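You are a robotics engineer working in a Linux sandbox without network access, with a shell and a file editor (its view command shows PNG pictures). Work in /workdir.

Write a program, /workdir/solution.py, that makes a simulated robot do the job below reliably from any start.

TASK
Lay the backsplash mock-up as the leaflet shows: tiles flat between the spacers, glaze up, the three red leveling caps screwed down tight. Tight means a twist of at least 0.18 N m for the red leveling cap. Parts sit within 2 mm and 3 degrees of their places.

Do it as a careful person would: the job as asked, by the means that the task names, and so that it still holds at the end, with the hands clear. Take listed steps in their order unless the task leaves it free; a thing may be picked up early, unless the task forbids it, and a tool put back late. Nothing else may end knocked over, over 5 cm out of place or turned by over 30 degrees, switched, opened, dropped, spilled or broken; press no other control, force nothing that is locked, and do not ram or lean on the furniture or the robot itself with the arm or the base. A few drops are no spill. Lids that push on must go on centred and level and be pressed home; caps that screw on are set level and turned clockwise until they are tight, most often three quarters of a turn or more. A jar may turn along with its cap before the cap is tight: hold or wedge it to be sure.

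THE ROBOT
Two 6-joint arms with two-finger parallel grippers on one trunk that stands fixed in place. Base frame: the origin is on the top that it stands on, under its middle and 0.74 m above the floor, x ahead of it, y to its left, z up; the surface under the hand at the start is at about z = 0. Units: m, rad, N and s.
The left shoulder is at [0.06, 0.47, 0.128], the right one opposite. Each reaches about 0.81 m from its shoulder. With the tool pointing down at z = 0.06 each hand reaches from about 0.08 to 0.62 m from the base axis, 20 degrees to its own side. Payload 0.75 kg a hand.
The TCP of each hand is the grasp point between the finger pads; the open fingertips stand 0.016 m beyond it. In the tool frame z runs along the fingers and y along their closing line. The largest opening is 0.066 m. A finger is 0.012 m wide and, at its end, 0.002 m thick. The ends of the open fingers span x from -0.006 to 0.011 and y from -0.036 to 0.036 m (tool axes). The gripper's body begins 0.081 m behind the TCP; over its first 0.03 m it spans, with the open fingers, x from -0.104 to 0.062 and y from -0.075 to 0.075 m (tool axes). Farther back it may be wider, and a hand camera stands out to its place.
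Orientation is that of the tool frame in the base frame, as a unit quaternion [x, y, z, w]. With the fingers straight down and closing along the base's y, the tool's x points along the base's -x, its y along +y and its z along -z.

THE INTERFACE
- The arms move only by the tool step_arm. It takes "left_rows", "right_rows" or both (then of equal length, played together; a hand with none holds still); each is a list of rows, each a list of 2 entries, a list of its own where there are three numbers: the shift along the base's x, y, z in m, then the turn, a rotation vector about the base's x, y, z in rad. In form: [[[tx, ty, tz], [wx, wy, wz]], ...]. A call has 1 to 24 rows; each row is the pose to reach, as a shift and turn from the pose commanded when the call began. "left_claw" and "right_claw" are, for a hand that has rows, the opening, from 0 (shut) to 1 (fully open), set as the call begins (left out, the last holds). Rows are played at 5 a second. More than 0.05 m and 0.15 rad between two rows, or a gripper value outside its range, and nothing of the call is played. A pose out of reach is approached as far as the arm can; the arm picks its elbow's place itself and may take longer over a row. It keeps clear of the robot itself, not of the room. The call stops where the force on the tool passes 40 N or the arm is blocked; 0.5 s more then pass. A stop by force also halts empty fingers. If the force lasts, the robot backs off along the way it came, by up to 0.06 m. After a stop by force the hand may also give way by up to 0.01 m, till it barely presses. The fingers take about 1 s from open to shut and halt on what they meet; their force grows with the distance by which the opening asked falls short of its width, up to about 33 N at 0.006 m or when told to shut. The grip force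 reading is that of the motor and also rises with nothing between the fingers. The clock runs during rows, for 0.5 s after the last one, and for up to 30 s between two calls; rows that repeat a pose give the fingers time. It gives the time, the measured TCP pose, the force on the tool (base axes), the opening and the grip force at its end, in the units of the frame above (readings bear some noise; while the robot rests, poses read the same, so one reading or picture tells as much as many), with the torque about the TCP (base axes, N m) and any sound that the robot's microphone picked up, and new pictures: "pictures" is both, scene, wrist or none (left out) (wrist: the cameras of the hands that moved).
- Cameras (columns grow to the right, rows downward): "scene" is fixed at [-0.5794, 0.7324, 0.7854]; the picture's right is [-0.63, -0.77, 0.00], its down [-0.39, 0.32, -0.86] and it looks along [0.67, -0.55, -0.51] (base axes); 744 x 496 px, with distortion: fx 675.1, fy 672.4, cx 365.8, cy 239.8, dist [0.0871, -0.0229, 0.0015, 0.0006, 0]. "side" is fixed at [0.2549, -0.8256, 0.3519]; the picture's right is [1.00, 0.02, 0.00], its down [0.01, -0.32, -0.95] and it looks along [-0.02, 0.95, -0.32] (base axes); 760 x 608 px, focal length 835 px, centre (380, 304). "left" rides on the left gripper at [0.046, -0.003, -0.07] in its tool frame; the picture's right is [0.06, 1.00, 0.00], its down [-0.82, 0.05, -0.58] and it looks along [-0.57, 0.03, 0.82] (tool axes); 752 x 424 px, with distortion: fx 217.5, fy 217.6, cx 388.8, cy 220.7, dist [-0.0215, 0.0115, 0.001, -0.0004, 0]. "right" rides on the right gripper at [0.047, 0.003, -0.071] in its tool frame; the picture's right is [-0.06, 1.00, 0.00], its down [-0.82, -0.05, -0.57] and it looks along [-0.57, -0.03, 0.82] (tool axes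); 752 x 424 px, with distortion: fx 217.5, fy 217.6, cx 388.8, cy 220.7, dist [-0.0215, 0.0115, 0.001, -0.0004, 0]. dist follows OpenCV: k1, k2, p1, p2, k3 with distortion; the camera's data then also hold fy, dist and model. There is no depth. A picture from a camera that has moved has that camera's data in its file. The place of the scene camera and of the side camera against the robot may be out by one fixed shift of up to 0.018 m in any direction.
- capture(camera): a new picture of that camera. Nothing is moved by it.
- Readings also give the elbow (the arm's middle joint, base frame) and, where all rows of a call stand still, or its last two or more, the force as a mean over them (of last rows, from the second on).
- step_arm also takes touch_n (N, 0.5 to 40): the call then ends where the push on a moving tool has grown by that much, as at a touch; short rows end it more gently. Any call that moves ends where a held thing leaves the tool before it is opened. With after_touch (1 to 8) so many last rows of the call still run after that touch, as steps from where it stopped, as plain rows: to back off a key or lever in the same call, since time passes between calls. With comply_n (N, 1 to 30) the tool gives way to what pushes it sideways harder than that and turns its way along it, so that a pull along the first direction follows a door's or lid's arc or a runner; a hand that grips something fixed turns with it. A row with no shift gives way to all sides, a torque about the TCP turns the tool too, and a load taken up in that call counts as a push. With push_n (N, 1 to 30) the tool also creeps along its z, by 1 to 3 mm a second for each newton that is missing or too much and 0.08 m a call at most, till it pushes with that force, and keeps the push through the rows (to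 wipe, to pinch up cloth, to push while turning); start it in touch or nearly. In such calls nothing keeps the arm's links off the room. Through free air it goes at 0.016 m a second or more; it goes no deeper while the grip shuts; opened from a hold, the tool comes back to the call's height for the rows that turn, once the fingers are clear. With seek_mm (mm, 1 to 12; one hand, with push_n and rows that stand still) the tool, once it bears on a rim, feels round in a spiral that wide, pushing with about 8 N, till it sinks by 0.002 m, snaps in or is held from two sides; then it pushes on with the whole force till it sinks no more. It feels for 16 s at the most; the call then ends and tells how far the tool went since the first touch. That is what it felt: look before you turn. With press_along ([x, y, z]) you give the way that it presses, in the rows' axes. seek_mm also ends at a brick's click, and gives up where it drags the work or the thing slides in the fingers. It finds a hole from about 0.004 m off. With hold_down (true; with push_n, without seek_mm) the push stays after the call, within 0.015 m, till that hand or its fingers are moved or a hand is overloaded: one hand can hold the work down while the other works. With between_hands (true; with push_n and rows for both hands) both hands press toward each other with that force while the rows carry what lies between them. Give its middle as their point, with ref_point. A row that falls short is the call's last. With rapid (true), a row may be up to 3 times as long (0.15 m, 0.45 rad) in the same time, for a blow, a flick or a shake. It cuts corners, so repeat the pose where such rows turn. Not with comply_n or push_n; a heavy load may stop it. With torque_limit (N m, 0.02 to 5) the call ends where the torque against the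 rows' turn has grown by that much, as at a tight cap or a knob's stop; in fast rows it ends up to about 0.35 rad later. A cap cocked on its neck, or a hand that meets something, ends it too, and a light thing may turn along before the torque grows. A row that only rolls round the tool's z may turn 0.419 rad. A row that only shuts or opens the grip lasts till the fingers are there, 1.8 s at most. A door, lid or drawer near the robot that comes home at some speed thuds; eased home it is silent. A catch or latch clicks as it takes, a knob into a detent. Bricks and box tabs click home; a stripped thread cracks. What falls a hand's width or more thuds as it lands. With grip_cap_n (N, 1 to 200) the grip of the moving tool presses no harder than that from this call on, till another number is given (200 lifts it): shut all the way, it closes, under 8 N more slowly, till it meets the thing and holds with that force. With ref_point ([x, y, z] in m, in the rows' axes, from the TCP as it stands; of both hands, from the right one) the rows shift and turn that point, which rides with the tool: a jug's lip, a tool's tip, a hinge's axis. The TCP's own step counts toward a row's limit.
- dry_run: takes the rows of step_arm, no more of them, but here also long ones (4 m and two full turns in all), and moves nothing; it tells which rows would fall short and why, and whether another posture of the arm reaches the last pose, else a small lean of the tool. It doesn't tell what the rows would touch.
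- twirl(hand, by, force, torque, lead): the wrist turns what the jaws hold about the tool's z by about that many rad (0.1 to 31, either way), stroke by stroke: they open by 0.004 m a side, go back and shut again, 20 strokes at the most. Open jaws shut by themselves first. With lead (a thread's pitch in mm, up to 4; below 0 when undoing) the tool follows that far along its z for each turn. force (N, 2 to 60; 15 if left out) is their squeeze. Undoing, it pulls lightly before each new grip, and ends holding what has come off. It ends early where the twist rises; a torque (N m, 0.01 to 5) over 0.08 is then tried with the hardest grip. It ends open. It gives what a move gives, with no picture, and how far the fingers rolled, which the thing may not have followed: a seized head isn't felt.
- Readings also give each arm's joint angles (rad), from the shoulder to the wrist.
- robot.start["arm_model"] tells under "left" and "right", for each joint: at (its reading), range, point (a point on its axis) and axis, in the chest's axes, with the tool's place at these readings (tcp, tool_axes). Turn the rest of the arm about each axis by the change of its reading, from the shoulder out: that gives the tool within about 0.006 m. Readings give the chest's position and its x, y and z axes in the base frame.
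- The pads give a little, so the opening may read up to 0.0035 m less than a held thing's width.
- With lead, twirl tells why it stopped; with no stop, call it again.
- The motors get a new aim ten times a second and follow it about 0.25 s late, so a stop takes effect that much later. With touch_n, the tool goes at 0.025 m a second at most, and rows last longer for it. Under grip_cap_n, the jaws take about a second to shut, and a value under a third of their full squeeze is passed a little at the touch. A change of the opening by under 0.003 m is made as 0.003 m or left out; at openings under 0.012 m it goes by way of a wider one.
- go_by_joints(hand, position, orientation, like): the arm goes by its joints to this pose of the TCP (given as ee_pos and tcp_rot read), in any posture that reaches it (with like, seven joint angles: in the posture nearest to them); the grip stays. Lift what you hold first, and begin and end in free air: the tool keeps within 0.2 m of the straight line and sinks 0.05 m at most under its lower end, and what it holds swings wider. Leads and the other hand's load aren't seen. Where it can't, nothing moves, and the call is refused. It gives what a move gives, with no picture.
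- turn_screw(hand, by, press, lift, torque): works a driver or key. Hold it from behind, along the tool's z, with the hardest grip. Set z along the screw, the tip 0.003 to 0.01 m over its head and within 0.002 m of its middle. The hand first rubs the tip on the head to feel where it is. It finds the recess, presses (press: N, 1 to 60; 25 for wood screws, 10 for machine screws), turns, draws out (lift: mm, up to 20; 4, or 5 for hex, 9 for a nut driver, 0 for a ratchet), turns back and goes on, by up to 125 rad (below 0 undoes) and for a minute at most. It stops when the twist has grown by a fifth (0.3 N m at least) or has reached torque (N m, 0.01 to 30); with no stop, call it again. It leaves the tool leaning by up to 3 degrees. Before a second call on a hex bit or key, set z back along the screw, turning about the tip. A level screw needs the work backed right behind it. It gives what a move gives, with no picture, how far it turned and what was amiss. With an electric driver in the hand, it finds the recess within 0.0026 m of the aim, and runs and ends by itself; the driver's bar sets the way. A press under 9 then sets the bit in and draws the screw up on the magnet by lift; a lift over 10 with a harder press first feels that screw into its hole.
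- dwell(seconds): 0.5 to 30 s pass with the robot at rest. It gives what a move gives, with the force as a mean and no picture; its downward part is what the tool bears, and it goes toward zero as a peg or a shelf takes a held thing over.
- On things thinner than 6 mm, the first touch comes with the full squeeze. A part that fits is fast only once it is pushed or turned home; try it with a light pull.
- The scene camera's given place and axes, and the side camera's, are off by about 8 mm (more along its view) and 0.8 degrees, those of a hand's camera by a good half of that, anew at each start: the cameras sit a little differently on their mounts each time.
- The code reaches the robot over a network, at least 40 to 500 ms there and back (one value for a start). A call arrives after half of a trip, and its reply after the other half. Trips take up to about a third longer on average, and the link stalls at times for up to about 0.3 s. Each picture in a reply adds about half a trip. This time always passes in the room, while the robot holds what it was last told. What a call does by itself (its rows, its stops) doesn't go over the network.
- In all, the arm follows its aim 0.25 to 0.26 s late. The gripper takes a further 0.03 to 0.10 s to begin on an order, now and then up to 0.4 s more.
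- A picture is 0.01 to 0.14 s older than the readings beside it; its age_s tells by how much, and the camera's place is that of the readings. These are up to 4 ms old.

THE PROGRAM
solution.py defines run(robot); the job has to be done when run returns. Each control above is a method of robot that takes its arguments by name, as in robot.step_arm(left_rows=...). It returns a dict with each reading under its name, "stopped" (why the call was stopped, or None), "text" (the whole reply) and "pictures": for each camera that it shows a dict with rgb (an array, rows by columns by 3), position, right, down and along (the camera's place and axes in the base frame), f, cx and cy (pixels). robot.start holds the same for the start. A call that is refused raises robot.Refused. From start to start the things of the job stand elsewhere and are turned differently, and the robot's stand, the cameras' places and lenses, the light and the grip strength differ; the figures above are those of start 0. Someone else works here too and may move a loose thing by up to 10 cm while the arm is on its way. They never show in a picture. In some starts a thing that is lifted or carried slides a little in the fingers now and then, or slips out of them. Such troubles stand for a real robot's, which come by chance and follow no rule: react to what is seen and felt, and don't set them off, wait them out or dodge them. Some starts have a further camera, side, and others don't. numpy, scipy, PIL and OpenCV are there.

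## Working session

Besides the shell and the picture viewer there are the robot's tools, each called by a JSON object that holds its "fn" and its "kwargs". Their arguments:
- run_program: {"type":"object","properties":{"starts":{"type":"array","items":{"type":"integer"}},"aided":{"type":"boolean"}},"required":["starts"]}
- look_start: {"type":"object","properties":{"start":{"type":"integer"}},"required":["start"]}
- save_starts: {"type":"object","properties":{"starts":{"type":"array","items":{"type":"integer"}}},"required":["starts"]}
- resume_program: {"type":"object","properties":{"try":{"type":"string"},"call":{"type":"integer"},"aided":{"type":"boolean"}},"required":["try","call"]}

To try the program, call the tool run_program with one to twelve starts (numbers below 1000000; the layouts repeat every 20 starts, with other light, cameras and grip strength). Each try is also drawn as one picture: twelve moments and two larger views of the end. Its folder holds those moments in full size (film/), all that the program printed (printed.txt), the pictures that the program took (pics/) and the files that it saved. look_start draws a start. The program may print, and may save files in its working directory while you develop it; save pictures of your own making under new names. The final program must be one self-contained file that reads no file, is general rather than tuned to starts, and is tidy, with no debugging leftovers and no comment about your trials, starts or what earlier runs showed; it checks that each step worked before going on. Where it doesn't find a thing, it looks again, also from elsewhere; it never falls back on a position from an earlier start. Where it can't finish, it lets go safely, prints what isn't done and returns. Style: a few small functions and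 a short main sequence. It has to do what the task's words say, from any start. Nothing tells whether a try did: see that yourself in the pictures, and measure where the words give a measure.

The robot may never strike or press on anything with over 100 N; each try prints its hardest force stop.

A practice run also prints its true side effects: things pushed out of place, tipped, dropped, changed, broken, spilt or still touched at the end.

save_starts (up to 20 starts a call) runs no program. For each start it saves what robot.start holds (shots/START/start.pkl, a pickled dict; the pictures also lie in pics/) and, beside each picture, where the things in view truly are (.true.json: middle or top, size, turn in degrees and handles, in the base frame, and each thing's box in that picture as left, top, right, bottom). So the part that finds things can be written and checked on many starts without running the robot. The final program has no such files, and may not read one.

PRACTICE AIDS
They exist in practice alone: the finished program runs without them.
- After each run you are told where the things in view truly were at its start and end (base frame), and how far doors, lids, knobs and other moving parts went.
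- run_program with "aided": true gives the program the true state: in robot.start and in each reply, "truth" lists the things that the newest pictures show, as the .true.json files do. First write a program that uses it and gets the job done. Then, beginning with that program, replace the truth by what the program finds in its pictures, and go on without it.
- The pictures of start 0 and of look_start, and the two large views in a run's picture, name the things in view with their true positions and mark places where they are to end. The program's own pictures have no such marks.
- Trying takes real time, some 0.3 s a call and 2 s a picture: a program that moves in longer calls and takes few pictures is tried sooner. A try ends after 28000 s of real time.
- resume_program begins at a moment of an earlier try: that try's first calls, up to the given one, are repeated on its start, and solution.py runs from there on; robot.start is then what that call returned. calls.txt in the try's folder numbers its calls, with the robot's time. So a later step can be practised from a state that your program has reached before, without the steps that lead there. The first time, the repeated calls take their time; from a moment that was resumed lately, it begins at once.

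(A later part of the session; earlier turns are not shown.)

{"fn": "run_program", "kwargs": {"starts": [20,23,24,26,27,29,31,33,34,35,36,38], "aided": true}}

```text
start 20: the program ran to its end; ended at 1098 s after 698 calls; force stops 0; side effects: none; picture: runs/022_start20/film.png
truly, at the start (base frame, m): tile backer board middle [0.29, 0.007, 0.032], turned -94.0 degrees; white field tile middle [0.226, 0.373, 0.021], turned -92.0 degrees; white field tile middle [0.222, 0.241, 0.021], turned -92.0 degrees; white field tile middle [0.303, 0.238, 0.021], turned -92.0 degrees; white field tile middle [0.39, 0.367, 0.021], turned -92.0 degrees; green accent tile middle [0.308, 0.37, 0.021], turned -92.0 degrees; green half tile middle [0.337, -0.251, 0.021], turned 140.0 degrees; green half tile middle [0.341, -0.326, 0.021], turned -96.0 degrees; red leveling cap middle [0.269, -0.203, 0.026], turned -96.0 degrees; red leveling cap middle [0.261, -0.274, 0.026], turned -96.0 degrees; red leveling cap middle [0.253, -0.346, 0.026], turned -96.0 degrees; small tile carrier middle [0.306, -0.279, 0.008], turned -96.0 degrees; black accent tile middle [0.385, 0.235, 0.021], turned -92.0 degrees; tile leaflet middle [0.56, -0.038, 0.133], turned -86.0 degrees; orange crew t-shirt middle [0.507, -0.418, 0.044], its own corners (two of the hem, then the upper outer ends) [[0.413, -0.425, 0.003], [0.517, -0.399, 0.002], [0.426, -0.546, 0.012], [0.438, -0.358, 0.001]], the middle of its top edge [0.617, -0.449, 0.005], 12% lying open; wide tile carrier middle [0.306, 0.304, 0.008], turned -92.0 degrees
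truly, at the end (base frame, m): tile backer board middle [0.288, 0.004, 0.032], turned -94.0 degrees; white field tile middle [0.239, -0.044, 0.035], turned -94.0 degrees; white field tile middle [0.348, 0.05, 0.035], turned -94.0 degrees; white field tile middle [0.341, -0.051, 0.035], turned -94.0 degrees; white field tile middle [0.246, 0.058, 0.035], turned -94.0 degrees; green accent tile middle [0.294, 0.003, 0.035], turned -94.0 degrees; green half tile middle [0.299, 0.08, 0.035], turned 86.0 degrees; green half tile middle [0.288, -0.073, 0.035], turned -94.0 degrees; red leveling cap middle [0.272, 0.056, 0.056], turned 48.0 degrees; red leveling cap middle [0.319, 0.002, 0.056], turned 84.0 degrees; red leveling cap middle [0.264, -0.046, 0.056], turned 90.0 degrees; wide tile carrier middle [0.306, 0.304, 0.008], turned -92.0 degrees; black accent tile middle [0.385, 0.235, 0.021], turned -92.0 degrees; small tile carrier middle [0.306, -0.279, 0.008], turned -96.0 degrees; orange crew t-shirt middle [0.507, -0.418, 0.044], its own corners (two of the hem, then the upper outer ends) [[0.413, -0.425, 0.003], [0.517, -0.399, 0.002], [0.426, -0.546, 0.012], [0.438, -0.358, 0.001]], the middle of its top edge [0.617, -0.449, 0.005], 12% lying open; tile leaflet middle [0.56, -0.038, 0.133], turned -86.0 degrees

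start 23: the program ran to its end; ended at 1305 s after 722 calls; force stops 0; side effects: none; picture: runs/022_start23/film.png
truly, at the start (base frame, m): tile backer board middle [0.352, 0.003, 0.032], turned -83.0 degrees; white field tile middle [0.268, 0.366, 0.021], turned -90.0 degrees; white field tile middle [0.268, 0.234, 0.021], turned -90.0 degrees; white field tile middle [0.35, 0.234, 0.021], turned -90.0 degrees; white field tile middle [0.432, 0.366, 0.021], turned -90.0 degrees; green accent tile middle [0.35, 0.366, 0.021], turned -90.0 degrees; green half tile middle [0.349, -0.238, 0.021], turned 118.0 degrees; green half tile middle [0.385, -0.331, 0.021], turned -79.0 degrees; red leveling cap middle [0.278, -0.235, 0.026], turned -79.0 degrees; red leveling cap middle [0.293, -0.305, 0.026], turned -79.0 degrees; red leveling cap middle [0.324, -0.361, 0.026], turned -15.0 degrees; black accent tile middle [0.432, 0.234, 0.021], turned -90.0 degrees; small tile carrier middle [0.337, -0.296, 0.008], turned -79.0 degrees; tile leaflet middle [0.605, -0.019, 0.133], turned -91.0 degrees; wide tile carrier middle [0.35, 0.3, 0.008], turned -90.0 degrees; orange crew t-shirt middle [0.557, -0.418, 0.044], its own corners (two of the hem, then the upper outer ends) [[0.463, -0.425, 0.003], [0.567, -0.399, 0.002], [0.476, -0.546, 0.012], [0.488, -0.358, 0.001]], the middle of its top edge [0.667, -0.449, 0.005], 12% lying open
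truly, at the end (base frame, m): tile backer board middle [0.348, 0.001, 0.032], turned -84.0 degrees; white field tile middle [0.297, 0.047, 0.035], turned -84.0 degrees; white field tile middle [0.398, 0.057, 0.035], turned -84.0 degrees; white field tile middle [0.408, -0.044, 0.035], turned -84.0 degrees; white field tile middle [0.307, -0.054, 0.035], turned -84.0 degrees; green accent tile middle [0.352, 0.002, 0.035], turned -85.0 degrees; green half tile middle [0.346, 0.078, 0.035], turned 6.0 degrees; green half tile middle [0.36, -0.074, 0.035], turned 6.0 degrees; red leveling cap middle [0.322, 0.05, 0.056], turned 66.0 degrees; red leveling cap middle [0.378, 0.004, 0.056], turned 44.0 degrees; red leveling cap middle [0.332, -0.051, 0.056], turned 155.0 degrees; wide tile carrier middle [0.35, 0.3, 0.008], turned -90.0 degrees; small tile carrier middle [0.337, -0.296, 0.008], turned -79.0 degrees; black accent tile middle [0.432, 0.234, 0.021], turned -90.0 degrees; orange crew t-shirt middle [0.557, -0.418, 0.044], its own corners (two of the hem, then the upper outer ends) [[0.463, -0.425, 0.003], [0.567, -0.399, 0.002], [0.476, -0.546, 0.012], [0.488, -0.358, 0.001]], the middle of its top edge [0.667, -0.449, 0.005], 12% lying open; tile leaflet middle [0.605, -0.019, 0.133], turned -91.0 degrees

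start 24: the program ran to its end; ended at 1243 s after 652 calls; force stops 0; side effects: none; picture: runs/022_start24/film.png
truly, at the start (base frame, m): tile backer board middle [0.31, 0.003, 0.032], turned -89.0 degrees; white field tile middle [0.274, 0.369, 0.021], turned -88.0 degrees; white field tile middle [0.277, 0.237, 0.021], turned -88.0 degrees; white field tile middle [0.359, 0.239, 0.021], turned -88.0 degrees; white field tile middle [0.437, 0.373, 0.021], turned -88.0 degrees; green accent tile middle [0.355, 0.371, 0.021], turned -88.0 degrees; green half tile middle [0.4, -0.236, 0.021], turned -113.0 degrees; green half tile middle [0.38, -0.323, 0.021], turned -90.0 degrees; red leveling cap middle [0.277, -0.212, 0.026], turned -153.0 degrees; red leveling cap middle [0.302, -0.292, 0.026], turned -47.0 degrees; red leveling cap middle [0.295, -0.352, 0.026], turned -90.0 degrees; small tile carrier middle [0.34, -0.28, 0.008], turned -90.0 degrees; black accent tile middle [0.441, 0.241, 0.021], turned -88.0 degrees; tile leaflet middle [0.601, 0.049, 0.133], turned -91.0 degrees; wide tile carrier middle [0.357, 0.305, 0.008], turned -88.0 degrees; orange crew t-shirt middle [0.557, -0.418, 0.044], its own corners (two of the hem, then the upper outer ends) [[0.463, -0.425, 0.003], [0.567, -0.399, 0.002], [0.476, -0.546, 0.012], [0.488, -0.358, 0.001]], the middle of its top edge [0.667, -0.449, 0.005], 12% lying open
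truly, at the end (base frame, m): tile backer board middle [0.309, 0.006, 0.032], turned -91.0 degrees; white field tile middle [0.263, -0.045, 0.035], turned -91.0 degrees; white field tile middle [0.365, -0.046, 0.035], turned -91.0 degrees; white field tile middle [0.366, 0.056, 0.035], turned -91.0 degrees; white field tile middle [0.264, 0.058, 0.035], turned 89.0 degrees; green accent tile middle [0.314, 0.006, 0.035], turned -91.0 degrees; green half tile middle [0.316, 0.082, 0.035], turned 89.0 degrees; green half tile middle [0.314, -0.07, 0.035], turned 179.0 degrees; red leveling cap middle [0.289, 0.057, 0.056], turned -14.0 degrees; red leveling cap middle [0.34, 0.006, 0.056], turned 157.0 degrees; red leveling cap middle [0.288, -0.045, 0.056], turned 84.0 degrees; wide tile carrier middle [0.357, 0.305, 0.008], turned -88.0 degrees; small tile carrier middle [0.34, -0.28, 0.008], turned -90.0 degrees; black accent tile middle [0.441, 0.241, 0.021], turned -88.0 degrees; orange crew t-shirt middle [0.557, -0.418, 0.044], its own corners (two of the hem, then the upper outer ends) [[0.463, -0.425, 0.003], [0.567, -0.399, 0.002], [0.476, -0.546, 0.012], [0.488, -0.358, 0.001]], the middle of its top edge [0.667, -0.449, 0.005], 12% lying open; tile leaflet middle [0.601, 0.049, 0.133], turned -91.0 degrees

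start 26: the program ran to its end; ended at 652 s after 408 calls; force stops 1, the hardest at 40 N; side effects: none; picture: runs/022_start26/film.png
truly, at the start (base frame, m): tile backer board middle [0.324, -0.01, 0.032], turned -91.0 degrees; white field tile middle [0.268, 0.366, 0.021], turned -90.0 degrees; white field tile middle [0.268, 0.234, 0.021], turned -90.0 degrees; white field tile middle [0.35, 0.234, 0.021], turned -90.0 degrees; white field tile middle [0.432, 0.366, 0.021], turned -90.0 degrees; green accent tile middle [0.35, 0.366, 0.021], turned -90.0 degrees; green half tile middle [0.368, -0.25, 0.021], turned -85.0 degrees; green half tile middle [0.376, -0.336, 0.021], turned -85.0 degrees; red leveling cap middle [0.288, -0.218, 0.026], turned -75.0 degrees; red leveling cap middle [0.287, -0.301, 0.026], turned -85.0 degrees; red leveling cap middle [0.283, -0.391, 0.026], turned -138.0 degrees; small tile carrier middle [0.332, -0.297, 0.008], turned -85.0 degrees; black accent tile middle [0.432, 0.234, 0.021], turned -90.0 degrees; wide tile carrier middle [0.35, 0.3, 0.008], turned -90.0 degrees; orange crew t-shirt middle [0.557, -0.418, 0.044], its own corners (two of the hem, then the upper outer ends) [[0.463, -0.425, 0.003], [0.567, -0.399, 0.002], [0.476, -0.546, 0.012], [0.488, -0.358, 0.001]], the middle of its top edge [0.667, -0.449, 0.005], 12% lying open; tile leaflet middle [0.593, 0.007, 0.133], turned -88.0 degrees
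truly, at the end (base frame, m): tile backer board middle [0.324, -0.01, 0.032], turned -91.0 degrees; white field tile middle [0.271, 0.366, 0.021], turned -94.0 degrees; white field tile middle [0.382, 0.039, 0.035], turned -91.0 degrees; white field tile middle [0.379, -0.062, 0.035], turned -91.0 degrees; white field tile middle [0.432, 0.366, 0.021], turned -90.0 degrees; green accent tile middle [0.329, -0.01, 0.035], turned -91.0 degrees; green half tile middle [0.331, 0.066, 0.035], turned 180.0 degrees; green half tile middle [0.328, -0.087, 0.035], turned 179.0 degrees; red leveling cap middle [0.288, -0.218, 0.026], turned -75.0 degrees; red leveling cap middle [0.287, -0.301, 0.026], turned -85.0 degrees; red leveling cap middle [0.283, -0.391, 0.026], turned -138.0 degrees; small tile carrier middle [0.332, -0.297, 0.008], turned -85.0 degrees; wide tile carrier middle [0.35, 0.3, 0.008], turned -90.0 degrees; black accent tile middle [0.432, 0.234, 0.021], turned -90.0 degrees; orange crew t-shirt middle [0.557, -0.418, 0.044], its own corners (two of the hem, then the upper outer ends) [[0.463, -0.425, 0.003], [0.567, -0.399, 0.002], [0.476, -0.546, 0.012], [0.488, -0.358, 0.001]], the middle of its top edge [0.667, -0.449, 0.005], 12% lying open; tile leaflet middle [0.593, 0.007, 0.133], turned -88.0 degrees
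Not done: white tile, white tile, leveling cap, leveling cap, leveling cap - the fingers do not get down beside the white tile

start 27: the program ran to its end; ended at 965 s after 592 calls; force stops 0; side effects: none; picture: runs/022_start27/film.png
truly, at the start (base frame, m): tile backer board middle [0.298, -0.008, 0.032], turned 173.0 degrees; white field tile middle [0.271, 0.366, 0.021], turned -93.0 degrees; white field tile middle [0.264, 0.234, 0.021], turned -93.0 degrees; white field tile middle [0.346, 0.23, 0.021], turned -93.0 degrees; white field tile middle [0.435, 0.357, 0.021], turned -93.0 degrees; green accent tile middle [0.353, 0.362, 0.021], turned -93.0 degrees; green half tile middle [0.384, -0.225, 0.021], turned -81.0 degrees; green half tile middle [0.397, -0.31, 0.021], turned -81.0 degrees; red leveling cap middle [0.296, -0.21, 0.026], turned -81.0 degrees; red leveling cap middle [0.317, -0.265, 0.026], turned 4.0 degrees; red leveling cap middle [0.318, -0.352, 0.026], turned -81.0 degrees; small tile carrier middle [0.351, -0.274, 0.008], turned -81.0 degrees; black accent tile middle [0.428, 0.226, 0.021], turned -93.0 degrees; wide tile carrier middle [0.349, 0.296, 0.008], turned -93.0 degrees; tile leaflet middle [0.596, -0.025, 0.133], turned -88.0 degrees; orange crew t-shirt middle [0.557, -0.418, 0.044], its own corners (two of the hem, then the upper outer ends) [[0.463, -0.425, 0.003], [0.567, -0.399, 0.002], [0.476, -0.546, 0.012], [0.488, -0.358, 0.001]], the middle of its top edge [0.667, -0.449, 0.005], 12% lying open
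truly, at the end (base frame, m): tile backer board middle [0.296, -0.015, 0.032], turned 172.0 degrees; white field tile middle [0.252, 0.038, 0.035], turned -9.0 degrees; white field tile middle [0.238, -0.063, 0.035], turned -8.0 degrees; white field tile middle [0.338, -0.078, 0.035], turned -8.0 degrees; white field tile middle [0.353, 0.023, 0.035], turned -9.0 degrees; green accent tile middle [0.295, -0.02, 0.035], turned -8.0 degrees; green half tile middle [0.22, -0.009, 0.035], turned -99.0 degrees; green half tile middle [0.371, -0.031, 0.035], turned -98.0 degrees; red leveling cap middle [0.35, -0.002, 0.056], turned 59.0 degrees; red leveling cap middle [0.249, 0.013, 0.056], turned -176.0 degrees; red leveling cap middle [0.292, -0.045, 0.056], turned 94.0 degrees; wide tile carrier middle [0.35, 0.296, 0.008], turned -93.0 degrees; small tile carrier middle [0.351, -0.274, 0.008], turned -81.0 degrees; black accent tile middle [0.428, 0.226, 0.021], turned -93.0 degrees; orange crew t-shirt middle [0.557, -0.418, 0.044], its own corners (two of the hem, then the upper outer ends) [[0.463, -0.425, 0.003], [0.567, -0.399, 0.002], [0.476, -0.546, 0.012], [0.488, -0.358, 0.001]], the middle of its top edge [0.667, -0.449, 0.005], 12% lying open; tile leaflet middle [0.596, -0.025, 0.133], turned -88.0 degrees

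start 29: the program ran to its end; ended at 981 s after 633 calls; force stops 0; side effects: none; picture: runs/022_start29/film.png
truly, at the start (base frame, m): tile backer board middle [0.325, 0.018, 0.032], turned -90.0 degrees; white field tile middle [0.282, 0.373, 0.021], turned -92.0 degrees; white field tile middle [0.276, 0.241, 0.021], turned -92.0 degrees; white field tile middle [0.358, 0.238, 0.021], turned -92.0 degrees; white field tile middle [0.446, 0.366, 0.021], turned -92.0 degrees; green accent tile middle [0.364, 0.37, 0.021], turned -92.0 degrees; green half tile middle [0.396, -0.229, 0.021], turned 136.0 degrees; green half tile middle [0.385, -0.33, 0.021], turned -88.0 degrees; red leveling cap middle [0.31, -0.208, 0.026], turned -86.0 degrees; red leveling cap middle [0.3, -0.271, 0.026], turned -113.0 degrees; red leveling cap middle [0.301, -0.362, 0.026], turned -88.0 degrees; small tile carrier middle [0.344, -0.288, 0.008], turned -88.0 degrees; black accent tile middle [0.44, 0.234, 0.021], turned -92.0 degrees; wide tile carrier middle [0.361, 0.304, 0.008], turned -92.0 degrees; tile leaflet middle [0.623, 0.041, 0.133], turned -90.0 degrees; orange crew t-shirt middle [0.557, -0.418, 0.044], its own corners (two of the hem, then the upper outer ends) [[0.463, -0.425, 0.003], [0.567, -0.399, 0.002], [0.476, -0.546, 0.012], [0.488, -0.358, 0.001]], the middle of its top edge [0.667, -0.449, 0.005], 12% lying open
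truly, at the end (base frame, m): tile backer board middle [0.325, 0.018, 0.032], turned -90.0 degrees; white field tile middle [0.282, 0.373, 0.021], turned -92.0 degrees; white field tile middle [0.382, 0.069, 0.035], turned -90.0 degrees; white field tile middle [0.381, -0.033, 0.035], turned -90.0 degrees; white field tile middle [0.446, 0.366, 0.021], turned -92.0 degrees; green accent tile middle [0.33, 0.018, 0.035], turned -90.0 degrees; green half tile middle [0.331, 0.096, 0.038], turned -6.0 degrees; green half tile middle [0.385, -0.33, 0.021], turned -88.0 degrees; red leveling cap middle [0.31, -0.208, 0.026], turned -86.0 degrees; red leveling cap middle [0.3, -0.271, 0.026], turned -113.0 degrees; red leveling cap middle [0.301, -0.362, 0.026], turned -88.0 degrees; small tile carrier middle [0.344, -0.288, 0.008], turned -88.0 degrees; wide tile carrier middle [0.361, 0.304, 0.008], turned -92.0 degrees; black accent tile middle [0.44, 0.234, 0.021], turned -92.0 degrees; orange crew t-shirt middle [0.557, -0.418, 0.044], its own corners (two of the hem, then the upper outer ends) [[0.463, -0.425, 0.003], [0.567, -0.399, 0.002], [0.476, -0.546, 0.012], [0.488, -0.358, 0.001]], the middle of its top edge [0.667, -0.449, 0.005], 12% lying open; tile leaflet middle [0.623, 0.041, 0.133], turned -90.0 degrees
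Not done: green half tile, green half tile, white tile, white tile, leveling cap, leveling cap, leveling cap - the green half tile does not settle between its spacers

start 31: the program ran to its end; ended at 1124 s after 666 calls; force stops 0; side effects: none; picture: runs/022_start31/film.png
truly, at the start (base frame, m): tile backer board middle [0.292, 0.017, 0.032], turned -92.0 degrees; white field tile middle [0.268, 0.366, 0.021], turned -90.0 degrees; white field tile middle [0.268, 0.234, 0.021], turned -90.0 degrees; white field tile middle [0.35, 0.234, 0.021], turned -90.0 degrees; white field tile middle [0.432, 0.366, 0.021], turned -90.0 degrees; green accent tile middle [0.35, 0.366, 0.021], turned -90.0 degrees; green half tile middle [0.382, -0.267, 0.021], turned 82.0 degrees; green half tile middle [0.377, -0.334, 0.021], turned -91.0 degrees; red leveling cap middle [0.295, -0.218, 0.026], turned -91.0 degrees; red leveling cap middle [0.293, -0.29, 0.026], turned -91.0 degrees; red leveling cap middle [0.292, -0.362, 0.026], turned -91.0 degrees; small tile carrier middle [0.338, -0.291, 0.008], turned -91.0 degrees; black accent tile middle [0.432, 0.234, 0.021], turned -90.0 degrees; wide tile carrier middle [0.35, 0.3, 0.008], turned -90.0 degrees; tile leaflet middle [0.594, -0.005, 0.133], turned -94.0 degrees; orange crew t-shirt middle [0.557, -0.418, 0.044], its own corners (two of the hem, then the upper outer ends) [[0.463, -0.425, 0.003], [0.567, -0.399, 0.002], [0.476, -0.546, 0.012], [0.488, -0.358, 0.001]], the middle of its top edge [0.667, -0.449, 0.005], 12% lying open
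truly, at the end (base frame, m): tile backer board middle [0.29, 0.014, 0.032], turned -93.0 degrees; white field tile middle [0.241, -0.034, 0.035], turned -93.0 degrees; white field tile middle [0.343, -0.041, 0.035], turned -93.0 degrees; white field tile middle [0.349, 0.061, 0.035], turned -93.0 degrees; white field tile middle [0.247, 0.067, 0.035], turned 87.0 degrees; green accent tile middle [0.295, 0.013, 0.035], turned -93.0 degrees; green half tile middle [0.3, 0.09, 0.035], turned 177.0 degrees; green half tile middle [0.291, -0.063, 0.035], turned 176.0 degrees; red leveling cap middle [0.272, 0.066, 0.056], turned 78.0 degrees; red leveling cap middle [0.32, 0.012, 0.056], turned 87.0 degrees; red leveling cap middle [0.266, -0.036, 0.056], turned 94.0 degrees; wide tile carrier middle [0.35, 0.3, 0.008], turned -90.0 degrees; small tile carrier middle [0.331, -0.289, 0.008], turned -89.0 degrees; black accent tile middle [0.432, 0.234, 0.021], turned -90.0 degrees; orange crew t-shirt middle [0.557, -0.418, 0.044], its own corners (two of the hem, then the upper outer ends) [[0.463, -0.425, 0.003], [0.567, -0.399, 0.002], [0.476, -0.546, 0.012], [0.488, -0.358, 0.001]], the middle of its top edge [0.667, -0.449, 0.005], 12% lying open

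start 33: the program ran to its end; ended at 302 s after 186 calls; force stops 0; side effects: none; picture: runs/022_start33/film.png
truly, at the start (base frame, m): tile backer board middle [0.304, 0.023, 0.032], turned 177.0 degrees; white field tile middle [0.268, 0.366, 0.021], turned -90.0 degrees; white field tile middle [0.268, 0.234, 0.021], turned -90.0 degrees; white field tile middle [0.35, 0.234, 0.021], turned -90.0 degrees; white field tile middle [0.432, 0.366, 0.021], turned -90.0 degrees; green accent tile middle [0.35, 0.366, 0.021], turned -90.0 degrees; green half tile middle [0.39, -0.228, 0.021], turned 85.0 degrees; green half tile middle [0.395, -0.327, 0.021], turned -94.0 degrees; red leveling cap middle [0.318, -0.207, 0.026], turned -94.0 degrees; red leveling cap middle [0.313, -0.279, 0.026], turned -94.0 degrees; red leveling cap middle [0.309, -0.37, 0.026], turned 166.0 degrees; black accent tile middle [0.432, 0.234, 0.021], turned -90.0 degrees; wide tile carrier middle [0.35, 0.3, 0.008], turned -90.0 degrees; small tile carrier middle [0.358, -0.282, 0.008], turned -94.0 degrees; tile leaflet middle [0.607, -0.004, 0.133], turned -85.0 degrees; orange crew t-shirt middle [0.557, -0.417, 0.044], its own corners (two of the hem, then the upper outer ends) [[0.463, -0.425, 0.003], [0.567, -0.399, 0.002], [0.476, -0.546, 0.012], [0.488, -0.358, 0.001]], the middle of its top edge [0.667, -0.449, 0.005], 12% lying open
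truly, at the end (base frame, m): tile backer board middle [0.304, 0.023, 0.032], turned 177.0 degrees; white field tile middle [0.268, 0.366, 0.021], turned -90.0 degrees; white field tile middle [0.266, 0.233, 0.021], turned -91.0 degrees; white field tile middle [0.35, 0.234, 0.021], turned -90.0 degrees; white field tile middle [0.432, 0.366, 0.021], turned -90.0 degrees; green accent tile middle [0.35, 0.366, 0.021], turned -90.0 degrees; green half tile middle [0.39, -0.228, 0.021], turned 85.0 degrees; green half tile middle [0.395, -0.327, 0.021], turned -94.0 degrees; red leveling cap middle [0.318, -0.207, 0.026], turned -94.0 degrees; red leveling cap middle [0.313, -0.279, 0.026], turned -94.0 degrees; red leveling cap middle [0.309, -0.37, 0.026], turned 166.0 degrees; wide tile carrier middle [0.35, 0.3, 0.008], turned -90.0 degrees; small tile carrier middle [0.358, -0.282, 0.008], turned -94.0 degrees; black accent tile middle [0.432, 0.234, 0.021], turned -90.0 degrees; orange crew t-shirt middle [0.557, -0.417, 0.044], its own corners (two of the hem, then the upper outer ends) [[0.463, -0.425, 0.003], [0.567, -0.399, 0.002], [0.476, -0.546, 0.012], [0.488, -0.358, 0.001]], the middle of its top edge [0.667, -0.449, 0.005], 12% lying open
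Not done: white tile, white tile, green accent tile, green half tile, green half tile, white tile, white tile, leveling cap, leveling cap, leveling cap - the board is not where it was

start 34: the program ran to its end; ended at 1145 s after 716 calls; force stops 0; side effects: none; picture: runs/022_start34/film.png
truly, at the start (base frame, m): tile backer board middle [0.324, 0.034, 0.032], turned 3.0 degrees; white field tile middle [0.265, 0.426, 0.021], turned -98.0 degrees; white field tile middle [0.246, 0.296, 0.021], turned -98.0 degrees; white field tile middle [0.327, 0.284, 0.021], turned -98.0 degrees; white field tile middle [0.427, 0.403, 0.021], turned -98.0 degrees; green accent tile middle [0.346, 0.414, 0.021], turned -98.0 degrees; green half tile middle [0.383, -0.178, 0.021], turned -86.0 degrees; green half tile middle [0.388, -0.263, 0.021], turned -86.0 degrees; red leveling cap middle [0.296, -0.154, 0.026], turned -86.0 degrees; red leveling cap middle [0.294, -0.233, 0.026], turned -69.0 degrees; red leveling cap middle [0.305, -0.298, 0.026], turned -86.0 degrees; black accent tile middle [0.408, 0.272, 0.021], turned -98.0 degrees; wide tile carrier middle [0.336, 0.349, 0.008], turned -98.0 degrees; tile leaflet middle [0.601, 0.099, 0.133], turned -94.0 degrees; small tile carrier middle [0.346, -0.223, 0.008], turned -86.0 degrees
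truly, at the end (base frame, m): tile backer board middle [0.323, 0.036, 0.032], turned 4.0 degrees; white field tile middle [0.377, -0.006, 0.035], turned 4.0 degrees; white field tile middle [0.268, 0.088, 0.035], turned 4.0 degrees; white field tile middle [0.37, 0.095, 0.035], turned 4.0 degrees; white field tile middle [0.276, -0.013, 0.035], turned 4.0 degrees; green accent tile middle [0.323, 0.041, 0.035], turned 4.0 degrees; green half tile middle [0.247, 0.036, 0.035], turned -86.0 degrees; green half tile middle [0.399, 0.047, 0.035], turned 93.0 degrees; red leveling cap middle [0.321, 0.066, 0.056], turned 25.0 degrees; red leveling cap middle [0.375, 0.019, 0.056], turned 53.0 degrees; red leveling cap middle [0.274, 0.012, 0.056], turned 93.0 degrees; wide tile carrier middle [0.336, 0.349, 0.008], turned -98.0 degrees; black accent tile middle [0.407, 0.272, 0.021], turned -98.0 degrees; small tile carrier middle [0.346, -0.223, 0.008], turned -86.0 degrees; orange crew t-shirt middle [0.557, -0.368, 0.044], its own corners (two of the hem, then the upper outer ends) [[0.463, -0.375, 0.003], [0.567, -0.349, 0.002], [0.476, -0.496, 0.012], [0.488, -0.308, 0.001]], the middle of its top edge [0.667, -0.399, 0.005], 12% lying open; tile leaflet middle [0.601, 0.099, 0.133], turned -94.0 degrees

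start 35: the program ran to its end; ended at 1328 s after 684 calls; force stops 0; side effects: none; picture: runs/022_start35/film.png
truly, at the start (base frame, m): tile backer board middle [0.335, 0.005, 0.032], turned -93.0 degrees; white field tile middle [0.268, 0.366, 0.021], turned -90.0 degrees; white field tile middle [0.268, 0.234, 0.021], turned -90.0 degrees; white field tile middle [0.35, 0.234, 0.021], turned -90.0 degrees; white field tile middle [0.432, 0.366, 0.021], turned -90.0 degrees; green accent tile middle [0.35, 0.366, 0.021], turned -90.0 degrees; green half tile middle [0.381, -0.25, 0.021], turned -94.0 degrees; green half tile middle [0.382, -0.33, 0.021], turned -5.0 degrees; red leveling cap middle [0.298, -0.215, 0.026], turned -94.0 degrees; red leveling cap middle [0.293, -0.287, 0.026], turned -94.0 degrees; red leveling cap middle [0.288, -0.359, 0.026], turned -94.0 degrees; small tile carrier middle [0.338, -0.29, 0.008], turned -94.0 degrees; black accent tile middle [0.432, 0.234, 0.021], turned -90.0 degrees; wide tile carrier middle [0.35, 0.3, 0.008], turned -90.0 degrees; tile leaflet middle [0.592, -0.041, 0.133], turned -93.0 degrees; orange crew t-shirt middle [0.557, -0.418, 0.044], its own corners (two of the hem, then the upper outer ends) [[0.463, -0.425, 0.003], [0.567, -0.399, 0.002], [0.476, -0.546, 0.012], [0.488, -0.358, 0.001]], the middle of its top edge [0.667, -0.449, 0.005], 12% lying open
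truly, at the end (base frame, m): tile backer board middle [0.334, 0.005, 0.032], turned -93.0 degrees; white field tile middle [0.292, 0.058, 0.035], turned -93.0 degrees; white field tile middle [0.393, 0.052, 0.035], turned -93.0 degrees; white field tile middle [0.387, -0.049, 0.035], turned -93.0 degrees; white field tile middle [0.286, -0.043, 0.035], turned -93.0 degrees; green accent tile middle [0.339, 0.005, 0.035], turned -93.0 degrees; green half tile middle [0.344, 0.081, 0.035], turned 177.0 degrees; green half tile middle [0.335, -0.071, 0.035], turned -93.0 degrees; red leveling cap middle [0.317, 0.057, 0.056], turned 51.0 degrees; red leveling cap middle [0.365, 0.003, 0.056], turned -94.0 degrees; red leveling cap middle [0.311, -0.045, 0.056], turned 77.0 degrees; wide tile carrier middle [0.348, 0.301, 0.008], turned -89.0 degrees; small tile carrier middle [0.338, -0.29, 0.008], turned -94.0 degrees; black accent tile middle [0.431, 0.236, 0.021], turned -89.0 degrees; orange crew t-shirt middle [0.557, -0.418, 0.044], its own corners (two of the hem, then the upper outer ends) [[0.463, -0.425, 0.003], [0.567, -0.399, 0.002], [0.476, -0.546, 0.012], [0.488, -0.358, 0.001]], the middle of its top edge [0.667, -0.449, 0.005], 12% lying open; tile leaflet middle [0.592, -0.041, 0.133], turned -93.0 degrees

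start 36: the program ran to its end; ended at 1160 s after 669 calls; force stops 0; side effects: none; picture: runs/022_start36/film.png
truly, at the start (base frame, m): tile backer board middle [0.318, 0.018, 0.032], turned -2.0 degrees; white field tile middle [0.267, 0.373, 0.021], turned -99.0 degrees; white field tile middle [0.246, 0.243, 0.021], turned -99.0 degrees; white field tile middle [0.327, 0.23, 0.021], turned -99.0 degrees; white field tile middle [0.429, 0.347, 0.021], turned -99.0 degrees; green accent tile middle [0.348, 0.36, 0.021], turned -99.0 degrees; green half tile middle [0.39, -0.244, 0.021], turned -6.0 degrees; green half tile middle [0.361, -0.31, 0.021], turned -108.0 degrees; red leveling cap middle [0.333, -0.181, 0.026], turned 173.0 degrees; red leveling cap middle [0.293, -0.243, 0.026], turned -108.0 degrees; red leveling cap middle [0.272, -0.312, 0.026], turned -108.0 degrees; small tile carrier middle [0.336, -0.257, 0.008], turned -108.0 degrees; black accent tile middle [0.408, 0.217, 0.021], turned -99.0 degrees; wide tile carrier middle [0.337, 0.295, 0.008], turned -99.0 degrees; tile leaflet middle [0.606, 0.024, 0.133], turned -96.0 degrees; orange crew t-shirt middle [0.557, -0.418, 0.044], its own corners (two of the hem, then the upper outer ends) [[0.463, -0.425, 0.003], [0.567, -0.399, 0.002], [0.476, -0.546, 0.012], [0.488, -0.358, 0.001]], the middle of its top edge [0.667, -0.449, 0.005], 12% lying open
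truly, at the end (base frame, m): tile backer board middle [0.315, 0.016, 0.032], turned -3.0 degrees; white field tile middle [0.262, -0.027, 0.035], turned -3.0 degrees; white field tile middle [0.267, 0.075, 0.035], turned -2.0 degrees; white field tile middle [0.368, 0.07, 0.035], turned -3.0 degrees; white field tile middle [0.363, -0.032, 0.035], turned -3.0 degrees; green accent tile middle [0.315, 0.022, 0.035], turned -3.0 degrees; green half tile middle [0.391, 0.018, 0.035], turned 177.0 degrees; green half tile middle [0.238, 0.025, 0.035], turned -93.0 degrees; red leveling cap middle [0.365, -0.007, 0.056], turned -46.0 degrees; red leveling cap middle [0.316, 0.047, 0.056], turned 58.0 degrees; red leveling cap middle [0.263, -0.002, 0.056], turned 65.0 degrees; wide tile carrier middle [0.334, 0.295, 0.008], turned -98.0 degrees; small tile carrier middle [0.336, -0.257, 0.008], turned -108.0 degrees; black accent tile middle [0.405, 0.218, 0.021], turned -98.0 degrees; orange crew t-shirt middle [0.557, -0.418, 0.044], its own corners (two of the hem, then the upper outer ends) [[0.463, -0.425, 0.003], [0.567, -0.399, 0.002], [0.476, -0.546, 0.012], [0.488, -0.358, 0.001]], the middle of its top edge [0.667, -0.449, 0.005], 12% lying open; tile leaflet middle [0.606, 0.024, 0.133], turned -96.0 degrees

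start 38: the program ran to its end; ended at 1068 s after 643 calls; force stops 0; side effects: none; picture: runs/022_start38/film.png
truly, at the start (base frame, m): tile backer board middle [0.314, -0.016, 0.032], turned 179.0 degrees; white field tile middle [0.272, 0.378, 0.021], turned -96.0 degrees; white field tile middle [0.257, 0.247, 0.021], turned -96.0 degrees; white field tile middle [0.339, 0.238, 0.021], turned -96.0 degrees; white field tile middle [0.435, 0.36, 0.021], turned -96.0 degrees; green accent tile middle [0.354, 0.369, 0.021], turned -96.0 degrees; green half tile middle [0.393, -0.25, 0.021], turned -92.0 degrees; green half tile middle [0.39, -0.336, 0.021], turned -92.0 degrees; red leveling cap middle [0.301, -0.199, 0.026], turned -139.0 degrees; red leveling cap middle [0.313, -0.276, 0.026], turned 29.0 degrees; red leveling cap middle [0.303, -0.378, 0.026], turned -69.0 degrees; black accent tile middle [0.42, 0.229, 0.021], turned -96.0 degrees; small tile carrier middle [0.352, -0.291, 0.008], turned -92.0 degrees; tile leaflet middle [0.597, 0.006, 0.133], turned -92.0 degrees; wide tile carrier middle [0.346, 0.303, 0.008], turned -96.0 degrees; orange crew t-shirt middle [0.557, -0.418, 0.044], its own corners (two of the hem, then the upper outer ends) [[0.463, -0.425, 0.003], [0.567, -0.399, 0.002], [0.476, -0.546, 0.012], [0.488, -0.358, 0.001]], the middle of its top edge [0.667, -0.449, 0.005], 12% lying open
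truly, at the end (base frame, m): tile backer board middle [0.313, -0.017, 0.032], turned 180.0 degrees; white field tile middle [0.262, 0.028, 0.035], turned 0.0 degrees; white field tile middle [0.262, -0.073, 0.035], turned 0.0 degrees; white field tile middle [0.364, -0.074, 0.035], turned 0.0 degrees; white field tile middle [0.364, 0.028, 0.035], turned 0.0 degrees; green accent tile middle [0.313, -0.023, 0.035], turned -1.0 degrees; green half tile middle [0.389, -0.023, 0.035], turned -90.0 degrees; green half tile middle [0.236, -0.022, 0.035], turned -90.0 degrees; red leveling cap middle [0.364, 0.003, 0.056], turned 12.0 degrees; red leveling cap middle [0.262, 0.003, 0.056], turned -149.0 degrees; red leveling cap middle [0.313, -0.048, 0.056], turned 107.0 degrees; wide tile carrier middle [0.345, 0.303, 0.008], turned -96.0 degrees; small tile carrier middle [0.352, -0.291, 0.008], turned -92.0 degrees; black accent tile middle [0.42, 0.229, 0.021], turned -96.0 degrees; orange crew t-shirt middle [0.557, -0.418, 0.044], its own corners (two of the hem, then the upper outer ends) [[0.463, -0.425, 0.003], [0.567, -0.399, 0.002], [0.476, -0.546, 0.012], [0.488, -0.358, 0.001]], the middle of its top edge [0.667, -0.449, 0.005], 12% lying open; tile leaflet middle [0.597, 0.006, 0.133], turned -92.0 degrees
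```

```bash
cd /workdir && python dev/sum.py 022 | cut -c1-200
```

```text
022_start20 Wr. W.. A. Hr.. H.. W.. W.. Cr..... C.... C.... twist 0.33 0.39 0.36 0.35 push z -3.6..1.2 [1098] real 1475 cpu 44
     [392] Hr.. true [-0.0 -0.1  0.0] free [-0.3  0.5  1.0 -2.9 -2.4  0.2] 0.96 tight [-0.2  0.3  0.0] 0.85
     Cr... [819] STOP left stopped in row 1 (left hand): the held thing left the tool; the commanded pose is now the measured one
022_start23 Wr... W. A. Hr.... H.. Wr.. W.. Cr.... C.... C.... twist 0.47 0.35 0.38 push z -2.7..1.3 [1305] real 1591 cpu 52
     [464] Hr.. true [0.6 0.5 0.0] free [ 0.1  0.7  0.6 -2.5 -2.4 -0.2] 0.99 tight [0.3 0.5 0.0] 0.80
     [489] Hr... true [0.6 0.5 0.0] free [ 0.2  0.7  0.8 -2.5 -1.9 -0.1] 0.96 tight [ 0.3  0.5 -0.1] 0.79
     [516] Hr.... true [0.6 0.5 0.0] free [ 0.2  0.7  0.4 -2.1 -2.0 -0.1] 0.96 tight [ 0.1  0.5 -0.0] 0.83
022_start24 Wr.. W.. A. Hr.. H... Wr. W. Cr.... Cr.... C.... twist 0.36 0.44 0.34 push z -1.9..1.1 [1243] real 1598 cpu 49
     [574] H.. true [-0.4 -0.1  0.0] free [ 0.2  0.6  0.9 -2.8  2.1  0.0] 0.94 tight [ 0.1  0.5 -0.0] 0.81
     [602] H... true [-0.4 -0.1  0.0] free [ 0.2  0.6  0.6 -2.5  1.7 -0.1] 0.93 tight [ 0.2  0.4 -0.1] 0.83
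022_start26 Wr.. W. A. Hr.. H.. W twist push z -1.2..0.8 [652] real 743 cpu 31
     [201] W. true [0.0 0.4 0.0] free [-0.3 -0.2  0.1  0.5 -0.6 -0.3] 0.89 tight [ 0.0 -0.1 -0.1] 0.81
     [384] Hr.. true [0.4 0.9 0.0] free [-0.3  0.3  0.3 -2.3 -1.7  0.1] 0.96 tight [-0.2  0.1 -0.0] 0.85
     [481] H.. true [0.4 0.6 0.0] free [-0.0  0.1 -0.1  1.1 -1.5 -0.3] 0.92 tight [ 0.1  0.3 -0.2] 0.81
     W [506] TROUBLE the white tile is not in the fingers
     W [549] TROUBLE the white tile is not in the fingers
     W [592] TROUBLE the white tile is not in the fingers
     W [639] STOP left stopped in row 2 (left hand): the force on the tool passed its limit at 40 N (the readings are from after the stop
     W [639] TROUBLE the fingers do not get down beside the white tile
022_start27 Wr.. W.. A. H.. H.... W. W.. C.... C.... C.... twist 0.33 0.34 0.50 push z -2.7..1.6 [965] real 1240 cpu 42
     [219] W.. true [ 0.6 -0.0  0.0] free [ 0.7 -0.5  4.4  0.6 -0.6  0.1] 0.89 tight [-0.2  0.1  0.1] 0.78
     [349] H.. true [1.2 1.1 0.0] free [-0.0 -0.4 -0.3  2.2 -2.8 -0.2] 0.95 tight [ 0.1 -0.2 -0.1] 0.71
     [425] H.. true [ 0.5 -0.3  0.0] free [ 0.0 -0.3  1.1  2.8 -2.6  0.1] 0.88 tight [-0.1 -0.2 -0.1] 0.76
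     [449] H... true [ 0.5 -0.3  0.0] free [ 0.1 -0.3  1.1  2.7 -2.2 -0.0] 0.88 tight [ 0.0 -0.2 -0.1] 0.73
     [473] H.... true [ 0.5 -0.3  0.0] free [ 0.1 -0.4  0.8  2.0 -2.5  0.3] 0.88 tight [-0.1 -0.4 -0.1] 0.80
022_start29 Wr.. W.. A. Hr.................... twist push z -2.8..1.4 [980] real 1032 cpu 42
     Hr..... [512] TROUBLE the green half tile does not settle between its spacers
     Hr.......... [662] TROUBLE the green half tile does not settle between its spacers
     Hr............... [816] TROUBLE the green half tile does not settle between its spacers
     Hr.................... [969] TROUBLE the green half tile does not settle between its spacers
022_start31 Wr.. W.. A. Hr.. H.. W.. W.. Cr.... C.... C.... twist 0.33 0.39 0.37 push z -2.7..1.8 [1124] real 1431 cpu 45
     [431] Hr.. true [0.3 0.6 0.0] free [-0.7  0.2 -0.4 -0.9 -1.8  0.0] 0.96 tight [-0.4  0.1  0.1] 0.86
     [526] H.. true [ 0.4 -0.1  0.0] free [-0.4  0.5  0.9 -2.4 -1.3 -0.2] 0.94 tight [-0.4  0.3 -0.1] 0.82
022_start33 Wrrrr twist push z 0.0..0.0 [302] real 386 cpu 29
     Wr [47] TROUBLE the board is not where it was
     Wrr [123] TROUBLE the board is not where it was
     Wrrr [198] TROUBLE the board is not where it was
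     Wrrrr [276] TROUBLE the board is not where it was
022_start34 W.. W.. A.. Hr.. H... W.. W.. Cr.... Cr.... C.... twist 0.35 0.38 0.35 push z -4.8..2.7 [1144] real 1470 cpu 48
     [414] Hr.. true [-0.1  0.3  0.0] free [ 0.2  0.5 -0.3 -0.9  0.8 -0.4] 0.96 tight [ 0.1  0.4 -0.3] 0.86
     [629] W.. true [-0.4 -0.5  0.0] free [-0.2 -0.1  0.5 -1.3  1.0 -0.2] 0.90 tight [-0.3 -0.2 -0.1] 0.80
022_start35 Wr.. W.. A. Hr.. H.. Wr.. W.. Cr.... C..... C.... twist 0.34 0.42 0.34 push z -4.0..1.3 [1328] real 1674 cpu 49
     [492] Hr.. true [0.1 0.3 0.0] free [-0.2  0.2  0.1 -0.4 -2.2  0.0] 0.92 tight [ 0.0  0.2 -0.0] 0.83
     [590] H.. true [-0.7  0.2  0.0] free [-1.0  0.5  0.3 -1.8 -3.4 -0.7] 0.89 tight [-0.3  0.5  0.2] 0.81
022_start36 W. W.. A.. Hr.. H.. Wr.. W.. Cr.... C.... C.... twist 0.41 0.33 0.36 0.34 push z -3.7..3.9 [1160] real 1523 cpu 48
     [390] Hr.. true [ 0.4 -0.1  0.0] free [ 0.6  0.2 -0.9  0.4  1.6  0.3] 0.85 tight [0.0 0.2 0.1] 0.78
     C [881] TROUBLE the leveling cap is not where it was seen
022_start38 Wr.. Wr.. A. H.. H.. W.. W.. Cr.... C.... C.... twist 0.36 0.36 0.33 push z -3.4..1.2 [1068] real 1373 cpu 46
     [409] H.. true [ 0.4 -0.1  0.0] free [ 0.3 -0.4  0.2  2.8 -1.6 -0.1] 0.88 tight [ 0.2 -0.1 -0.0] 0.76
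     [489] H.. true [-0.6 -0.4  0.0] free [ 0.4 -0.6 -0.4  2.4  0.7 -0.3] 0.90 tight [ 0.3 -0.3 -0.4] 0.78
```

```bash
cd /workdir && awk -F'[][]' '$2>=481 && $2<=552' runs/022_start26/say.txt | cut -c1-150; awk -F'[][]' '$2>=485 && $2<=512' runs/022_start26/moves.txt | cut -c1-200
```

```text
[481]  #60 c301 board [332.3  -6.0  29.9   0.4   0.0 -97.3] d [-0.5 -0.4 -0.1 -0.1  0.4  0.1] h199 0.81
[481]    true [0.4 0.6 0.0] 0.0 0
[481]  #60 c301 green half tile [-0.0  0.1 -0.1  1.1 -1.5 -0.3] d [-0.0  0.1 -0.1  1.1 -1.5 -0.3] h228 0.92
[481]  #60 c301 green half tile [-0.0  0.6  0.6 -2.3 -0.8 -0.3] d [-0.0  0.6 -3.4 -2.3 -0.8 -0.3] h217 0.88
[481]  #60 c301 green half tile [ 0.1  0.3  0.1 -0.0 -0.0 -0.2] d [ 0.1  0.3  0.1 -0.0 -0.0 -0.2] h201 0.81
[481] free [-0.0  0.1 -0.1  1.1 -1.5 -0.3] 0.92 tight [ 0.1  0.3  0.1 -0.0 -0.0 -0.2] 0.81
[481] misfit [ 0.1  0.3  0.1 -0.0 -0.0 -0.2] 0.81
[481] ===== white tile [ 51.0 -51.0] [592.5 481.4]
[481] SNAP 301
[487]  #61 c305 white tile [429.7 367.5  27.7   0.2  -0.5  90.2] d [ 0.5  6.3  3.7 -0.5 -0.2  0.2] h185 1.00
[487]  #61 c305 white tile [266.5 367.5  27.9   0.1   0.0  90.0] d [ 0.5  3.5  3.9  0.0 -0.1  0.0] h192 1.00
[487]  #61 c305 white tile [ 345.0  363.6   33.8    0.6    0.7 -179.9] d [ 3.1  2.4  9.8 -0.6 -0.7  5.1] h149 0.78
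[487] pick left white tile 0.0
[493]  #62 c308 white tile [266.2 375.7  38.9  -0.6  -0.7 -88.9] d [-8.3 -0.3 11.0  0.8 -0.7  1.0] h190 0.99
[496]  #63 c311 white tile [266.5 377.8  34.2  -1.9  -0.7 -88.8] d [-2.1  0.3 -4.6 -0.1 -1.3  0.2] h170 0.89
[501] miss [-0.1  0.1 -0.2]
[506] TROUBLE the white tile is not in the fingers
[518]  #65 c326 board [323.4 -12.0  30.7  -0.1   0.3 -96.1] d [ 0.1 -0.6  0.7 -0.3 -0.1 -0.1] h745 0.95
[518]  #65 c326 board [313.7 -11.0  30.6  -0.1   0.2  83.9] d [-0.1  0.8  0.6  0.2  0.1 -0.1] h359 0.45
[527]  #66 c330 board [331.4  -2.9  30.2  -0.0  -0.1 -91.6] d [-1.1 -0.6  0.2  0.1 -0.0  1.4] h715 0.89
[527]  #66 c330 board [321.7  -2.4  29.9  -0.3  -0.3  88.3] d [ 1.0  0.9 -0.1 -0.3  0.2  1.3] h359 0.44
[530]  #67 c332 white tile [273.7  53.4  44.2   1.5  -1.2  88.9] d [ 7.4 -1.7 -1.8 -1.2 -1.5 -1.1] h140 0.82
[530]  #67 c332 white tile [475.8 163.7  47.0  -0.4  -2.3  91.6] d [-0.3  2.2  1.0 -2.3  0.4  1.6] h112 0.59
[530]  #67 c332 white tile [356.8  70.8  41.1   0.7   0.4 179.1] d [-1.4  3.1 -4.9 -0.6 -0.4  4.1] h155 0.82
[530] pick left white tile 3.5
[536]  #68 c335 white tile [278.1  53.4  48.0   0.1  -1.0 -90.6] d [-0.2  4.5  3.7 -0.2 -1.4  0.5] h151 0.79
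[539]  #69 c337 white tile [278.8  53.5  44.5   0.2  -0.3 -90.4] d [-0.1  0.7 -3.5 -0.7  0.1  0.2] h147 0.77
[545] miss [-0.4  0.8 -0.4]
[549] TROUBLE the white tile is not in the fingers
[485] c303 r n7 cmd [ -48.9 -215.1   91.0    4.9    4.1    7.1] got [ -45.6 -210.2  106.9    6.7    3.2    7.1] lag [-1.0 -1.0  1.0  1.0  1.0 -1.0] F [2.6 2.5 2.1] st414   
[486] c304 l n1 cmd [ -1.0   2.0 -17.4   0.4   0.8   0.4] got [ -3.5   2.8 -12.8   0.2   0.5   0.2] lag [-1.0  0.1  1.0  1.0 -1.0 -1.0] F [ 0.5 -0.7  2.5] st426   
[487] c305 l n1 cmd [0.0 0.0 0.0 0.0 0.0 0.0] got [ 0.0  0.0 -0.5  0.0 -0.0  0.0] lag [-1.0  0.1  0.8  1.0 -0.4 -1.0] F [ 1.8 -1.1  2.2] st425  {'pictures': 'wrist'} 
[491] c306 l n14 cmd [ -11.0   93.6 -127.2    0.4    0.3  -89.9] got [ -11.8   91.8 -129.1   -0.2    1.3  -89.8] lag [-1.0 -1.0  1.0 -1.0 -1.0 -1.0] F [ 4.0 -1.5  1.0] st300   
[492] c307 l n3 cmd [ 0.5  1.1  1.9 -5.9  1.6 -0.1] got [ 1.7  1.9  1.6 -5.8  1.5 -0.0] lag [-0.3 -1.0  1.0  0.6 -0.6 -1.0] F [ 3.7 -1.6  0.8] st300   
[493] c308 l n1 cmd [0.0 0.0 0.0 0.0 0.0 0.0] got [-0.1  0.0 -0.1 -0.0  0.0 -0.0] lag [-0.3 -1.0  0.9  0.6 -0.5 -1.0] F [ 3.3 -2.0 -0.1] st300  {'pictures': 'wrist'} 
[495] c309 l n2 cmd [ -1.9   8.6 -36.9  -0.7  -0.9   1.1] got [ -2.5   7.4 -33.1  -1.0  -1.2   0.9] lag [-1.0  0.5  1.0 -1.0 -1.0  0.9] F [0.8 0.1 1.9] st273   
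[496] c310 l n2 cmd [ 0.3  1.2 -4.8  0.4  0.6  0.4] got [ 0.2  1.8 -6.2  0.3  0.3  0.4] lag [ 0.1  0.8 -0.1 -1.0  1.0  1.0] F [-0.2 -0.3  0.7] st270   
[496] c311 l n1 cmd [0.0 0.0 0.0 0.0 0.0 0.0] got [-0.1  0.0 -0.1  0.0  0.0 -0.0] lag [ 0.0  0.8 -0.1 -1.0  1.0  1.0] F [-1.4  0.3  2.1] st270  {'pictures': 'wrist'} 
[498] c312 l n3 cmd [ -0.8   2.1 -17.0  -1.4   0.4   0.2] got [  0.8   2.0 -17.6  -1.1   0.4   0.4] lag [-1.0  0.0  0.5  1.0  1.0 -1.0] F [0.4 0.2 1.8] st262   
[499] c313 l n2 cmd [-0.6 -0.4 -9.9 -0.1  0.1 -0.2] got [-1.8  0.8 -9.7 -0.4  0.2 -0.2] lag [ 1.0  0.5 -0.1 -1.0  0.2  1.0] F [-0.2 -0.4  1.8] st256   
[500] c314 l n2 cmd [ 5.2 -2.2  7.2 -0.1 -1.5 -0.1] got [ 0.6 -1.0  1.2  0.3  0.0  0.2] lag [ 1.0 -1.0 -1.0 -1.0  0.2 -0.9] F [ 1.1 -0.4 -2.8] st258   
[501] c315 l n2 cmd [ 1.4 -0.4  1.5 -0.1 -0.5 -0.2] got [ 1.5 -0.5  1.7 -0.2 -0.7 -0.1] lag [ 0.9 -0.7 -1.0 -1.0  0.8 -1.0] F [ 1.2 -1.2 -1.9] st258   
[503] c316 l n3 cmd [0.0 0.0 0.0 0.0 0.0 0.0] got [ 1.0 -0.7  1.4 -0.3 -0.1 -0.5] lag [ 1.0 -0.6 -0.4 -1.0 -0.6  1.0] F [-1.9  0.4 -1.7] st259   
[505] c317 l n3 cmd [ 1.1 -0.3 15.9 -0.1 -0.2 -0.0] got [ 0.9 -0.2 14.2  0.2 -0.3  0.0] lag [-0.4 -0.8 -1.0  1.0  1.0 -1.0] F [-1.4 -0.1 -3.6] st266   
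[506] c318 l n1 cmd [0.0 0.0 0.0 0.0 0.0 0.0] got [-0.1  0.0  0.2  0.1  0.1 -0.0] lag [-0.8 -0.8 -0.8  1.0  0.2 -1.0] F [ 0.3  0.5 -3.1] st266  {'pictures': 'wrist'} 
[507] c319 l n3 cmd [0.0 0.0 0.0 0.0 0.0 0.0] got [ 0.3 -0.1  0.3 -0.2 -0.0  0.0] lag [ 0.1 -0.8 -0.7 -0.6 -0.0  1.0] F [ 0.7 -0.6 -2.6] st266   
[508] c320 l n3 cmd [0.0 0.0 0.0 0.0 0.0 0.0] got [-0.2  0.2  0.3  0.1  0.1 -0.0] lag [-0.0 -0.8 -0.6  0.1 -1.0  0.4] F [-0.2  0.1 -3.5] st267 8.0  
[510] c321 l n6 cmd [ 0.1  0.3 62.1  0.1  0.0 -0.0] got [-0.3 -0.1 59.5  0.1  0.2 -0.2] lag [-0.4 -1.0 -1.0 -0.7  0.9  1.0] F [ 1.1  0.8 -3.0] st301   
[512] c322 l n3 cmd [0.0 0.0 0.0 0.0 0.0 0.0] got [-0.2  0.0  1.4 -0.2 -0.2  0.0] lag [ 0.2 -0.4 -0.9 -1.0  0.0  1.0] F [ 1.4 -0.2 -2.2] st301 66.0  
```

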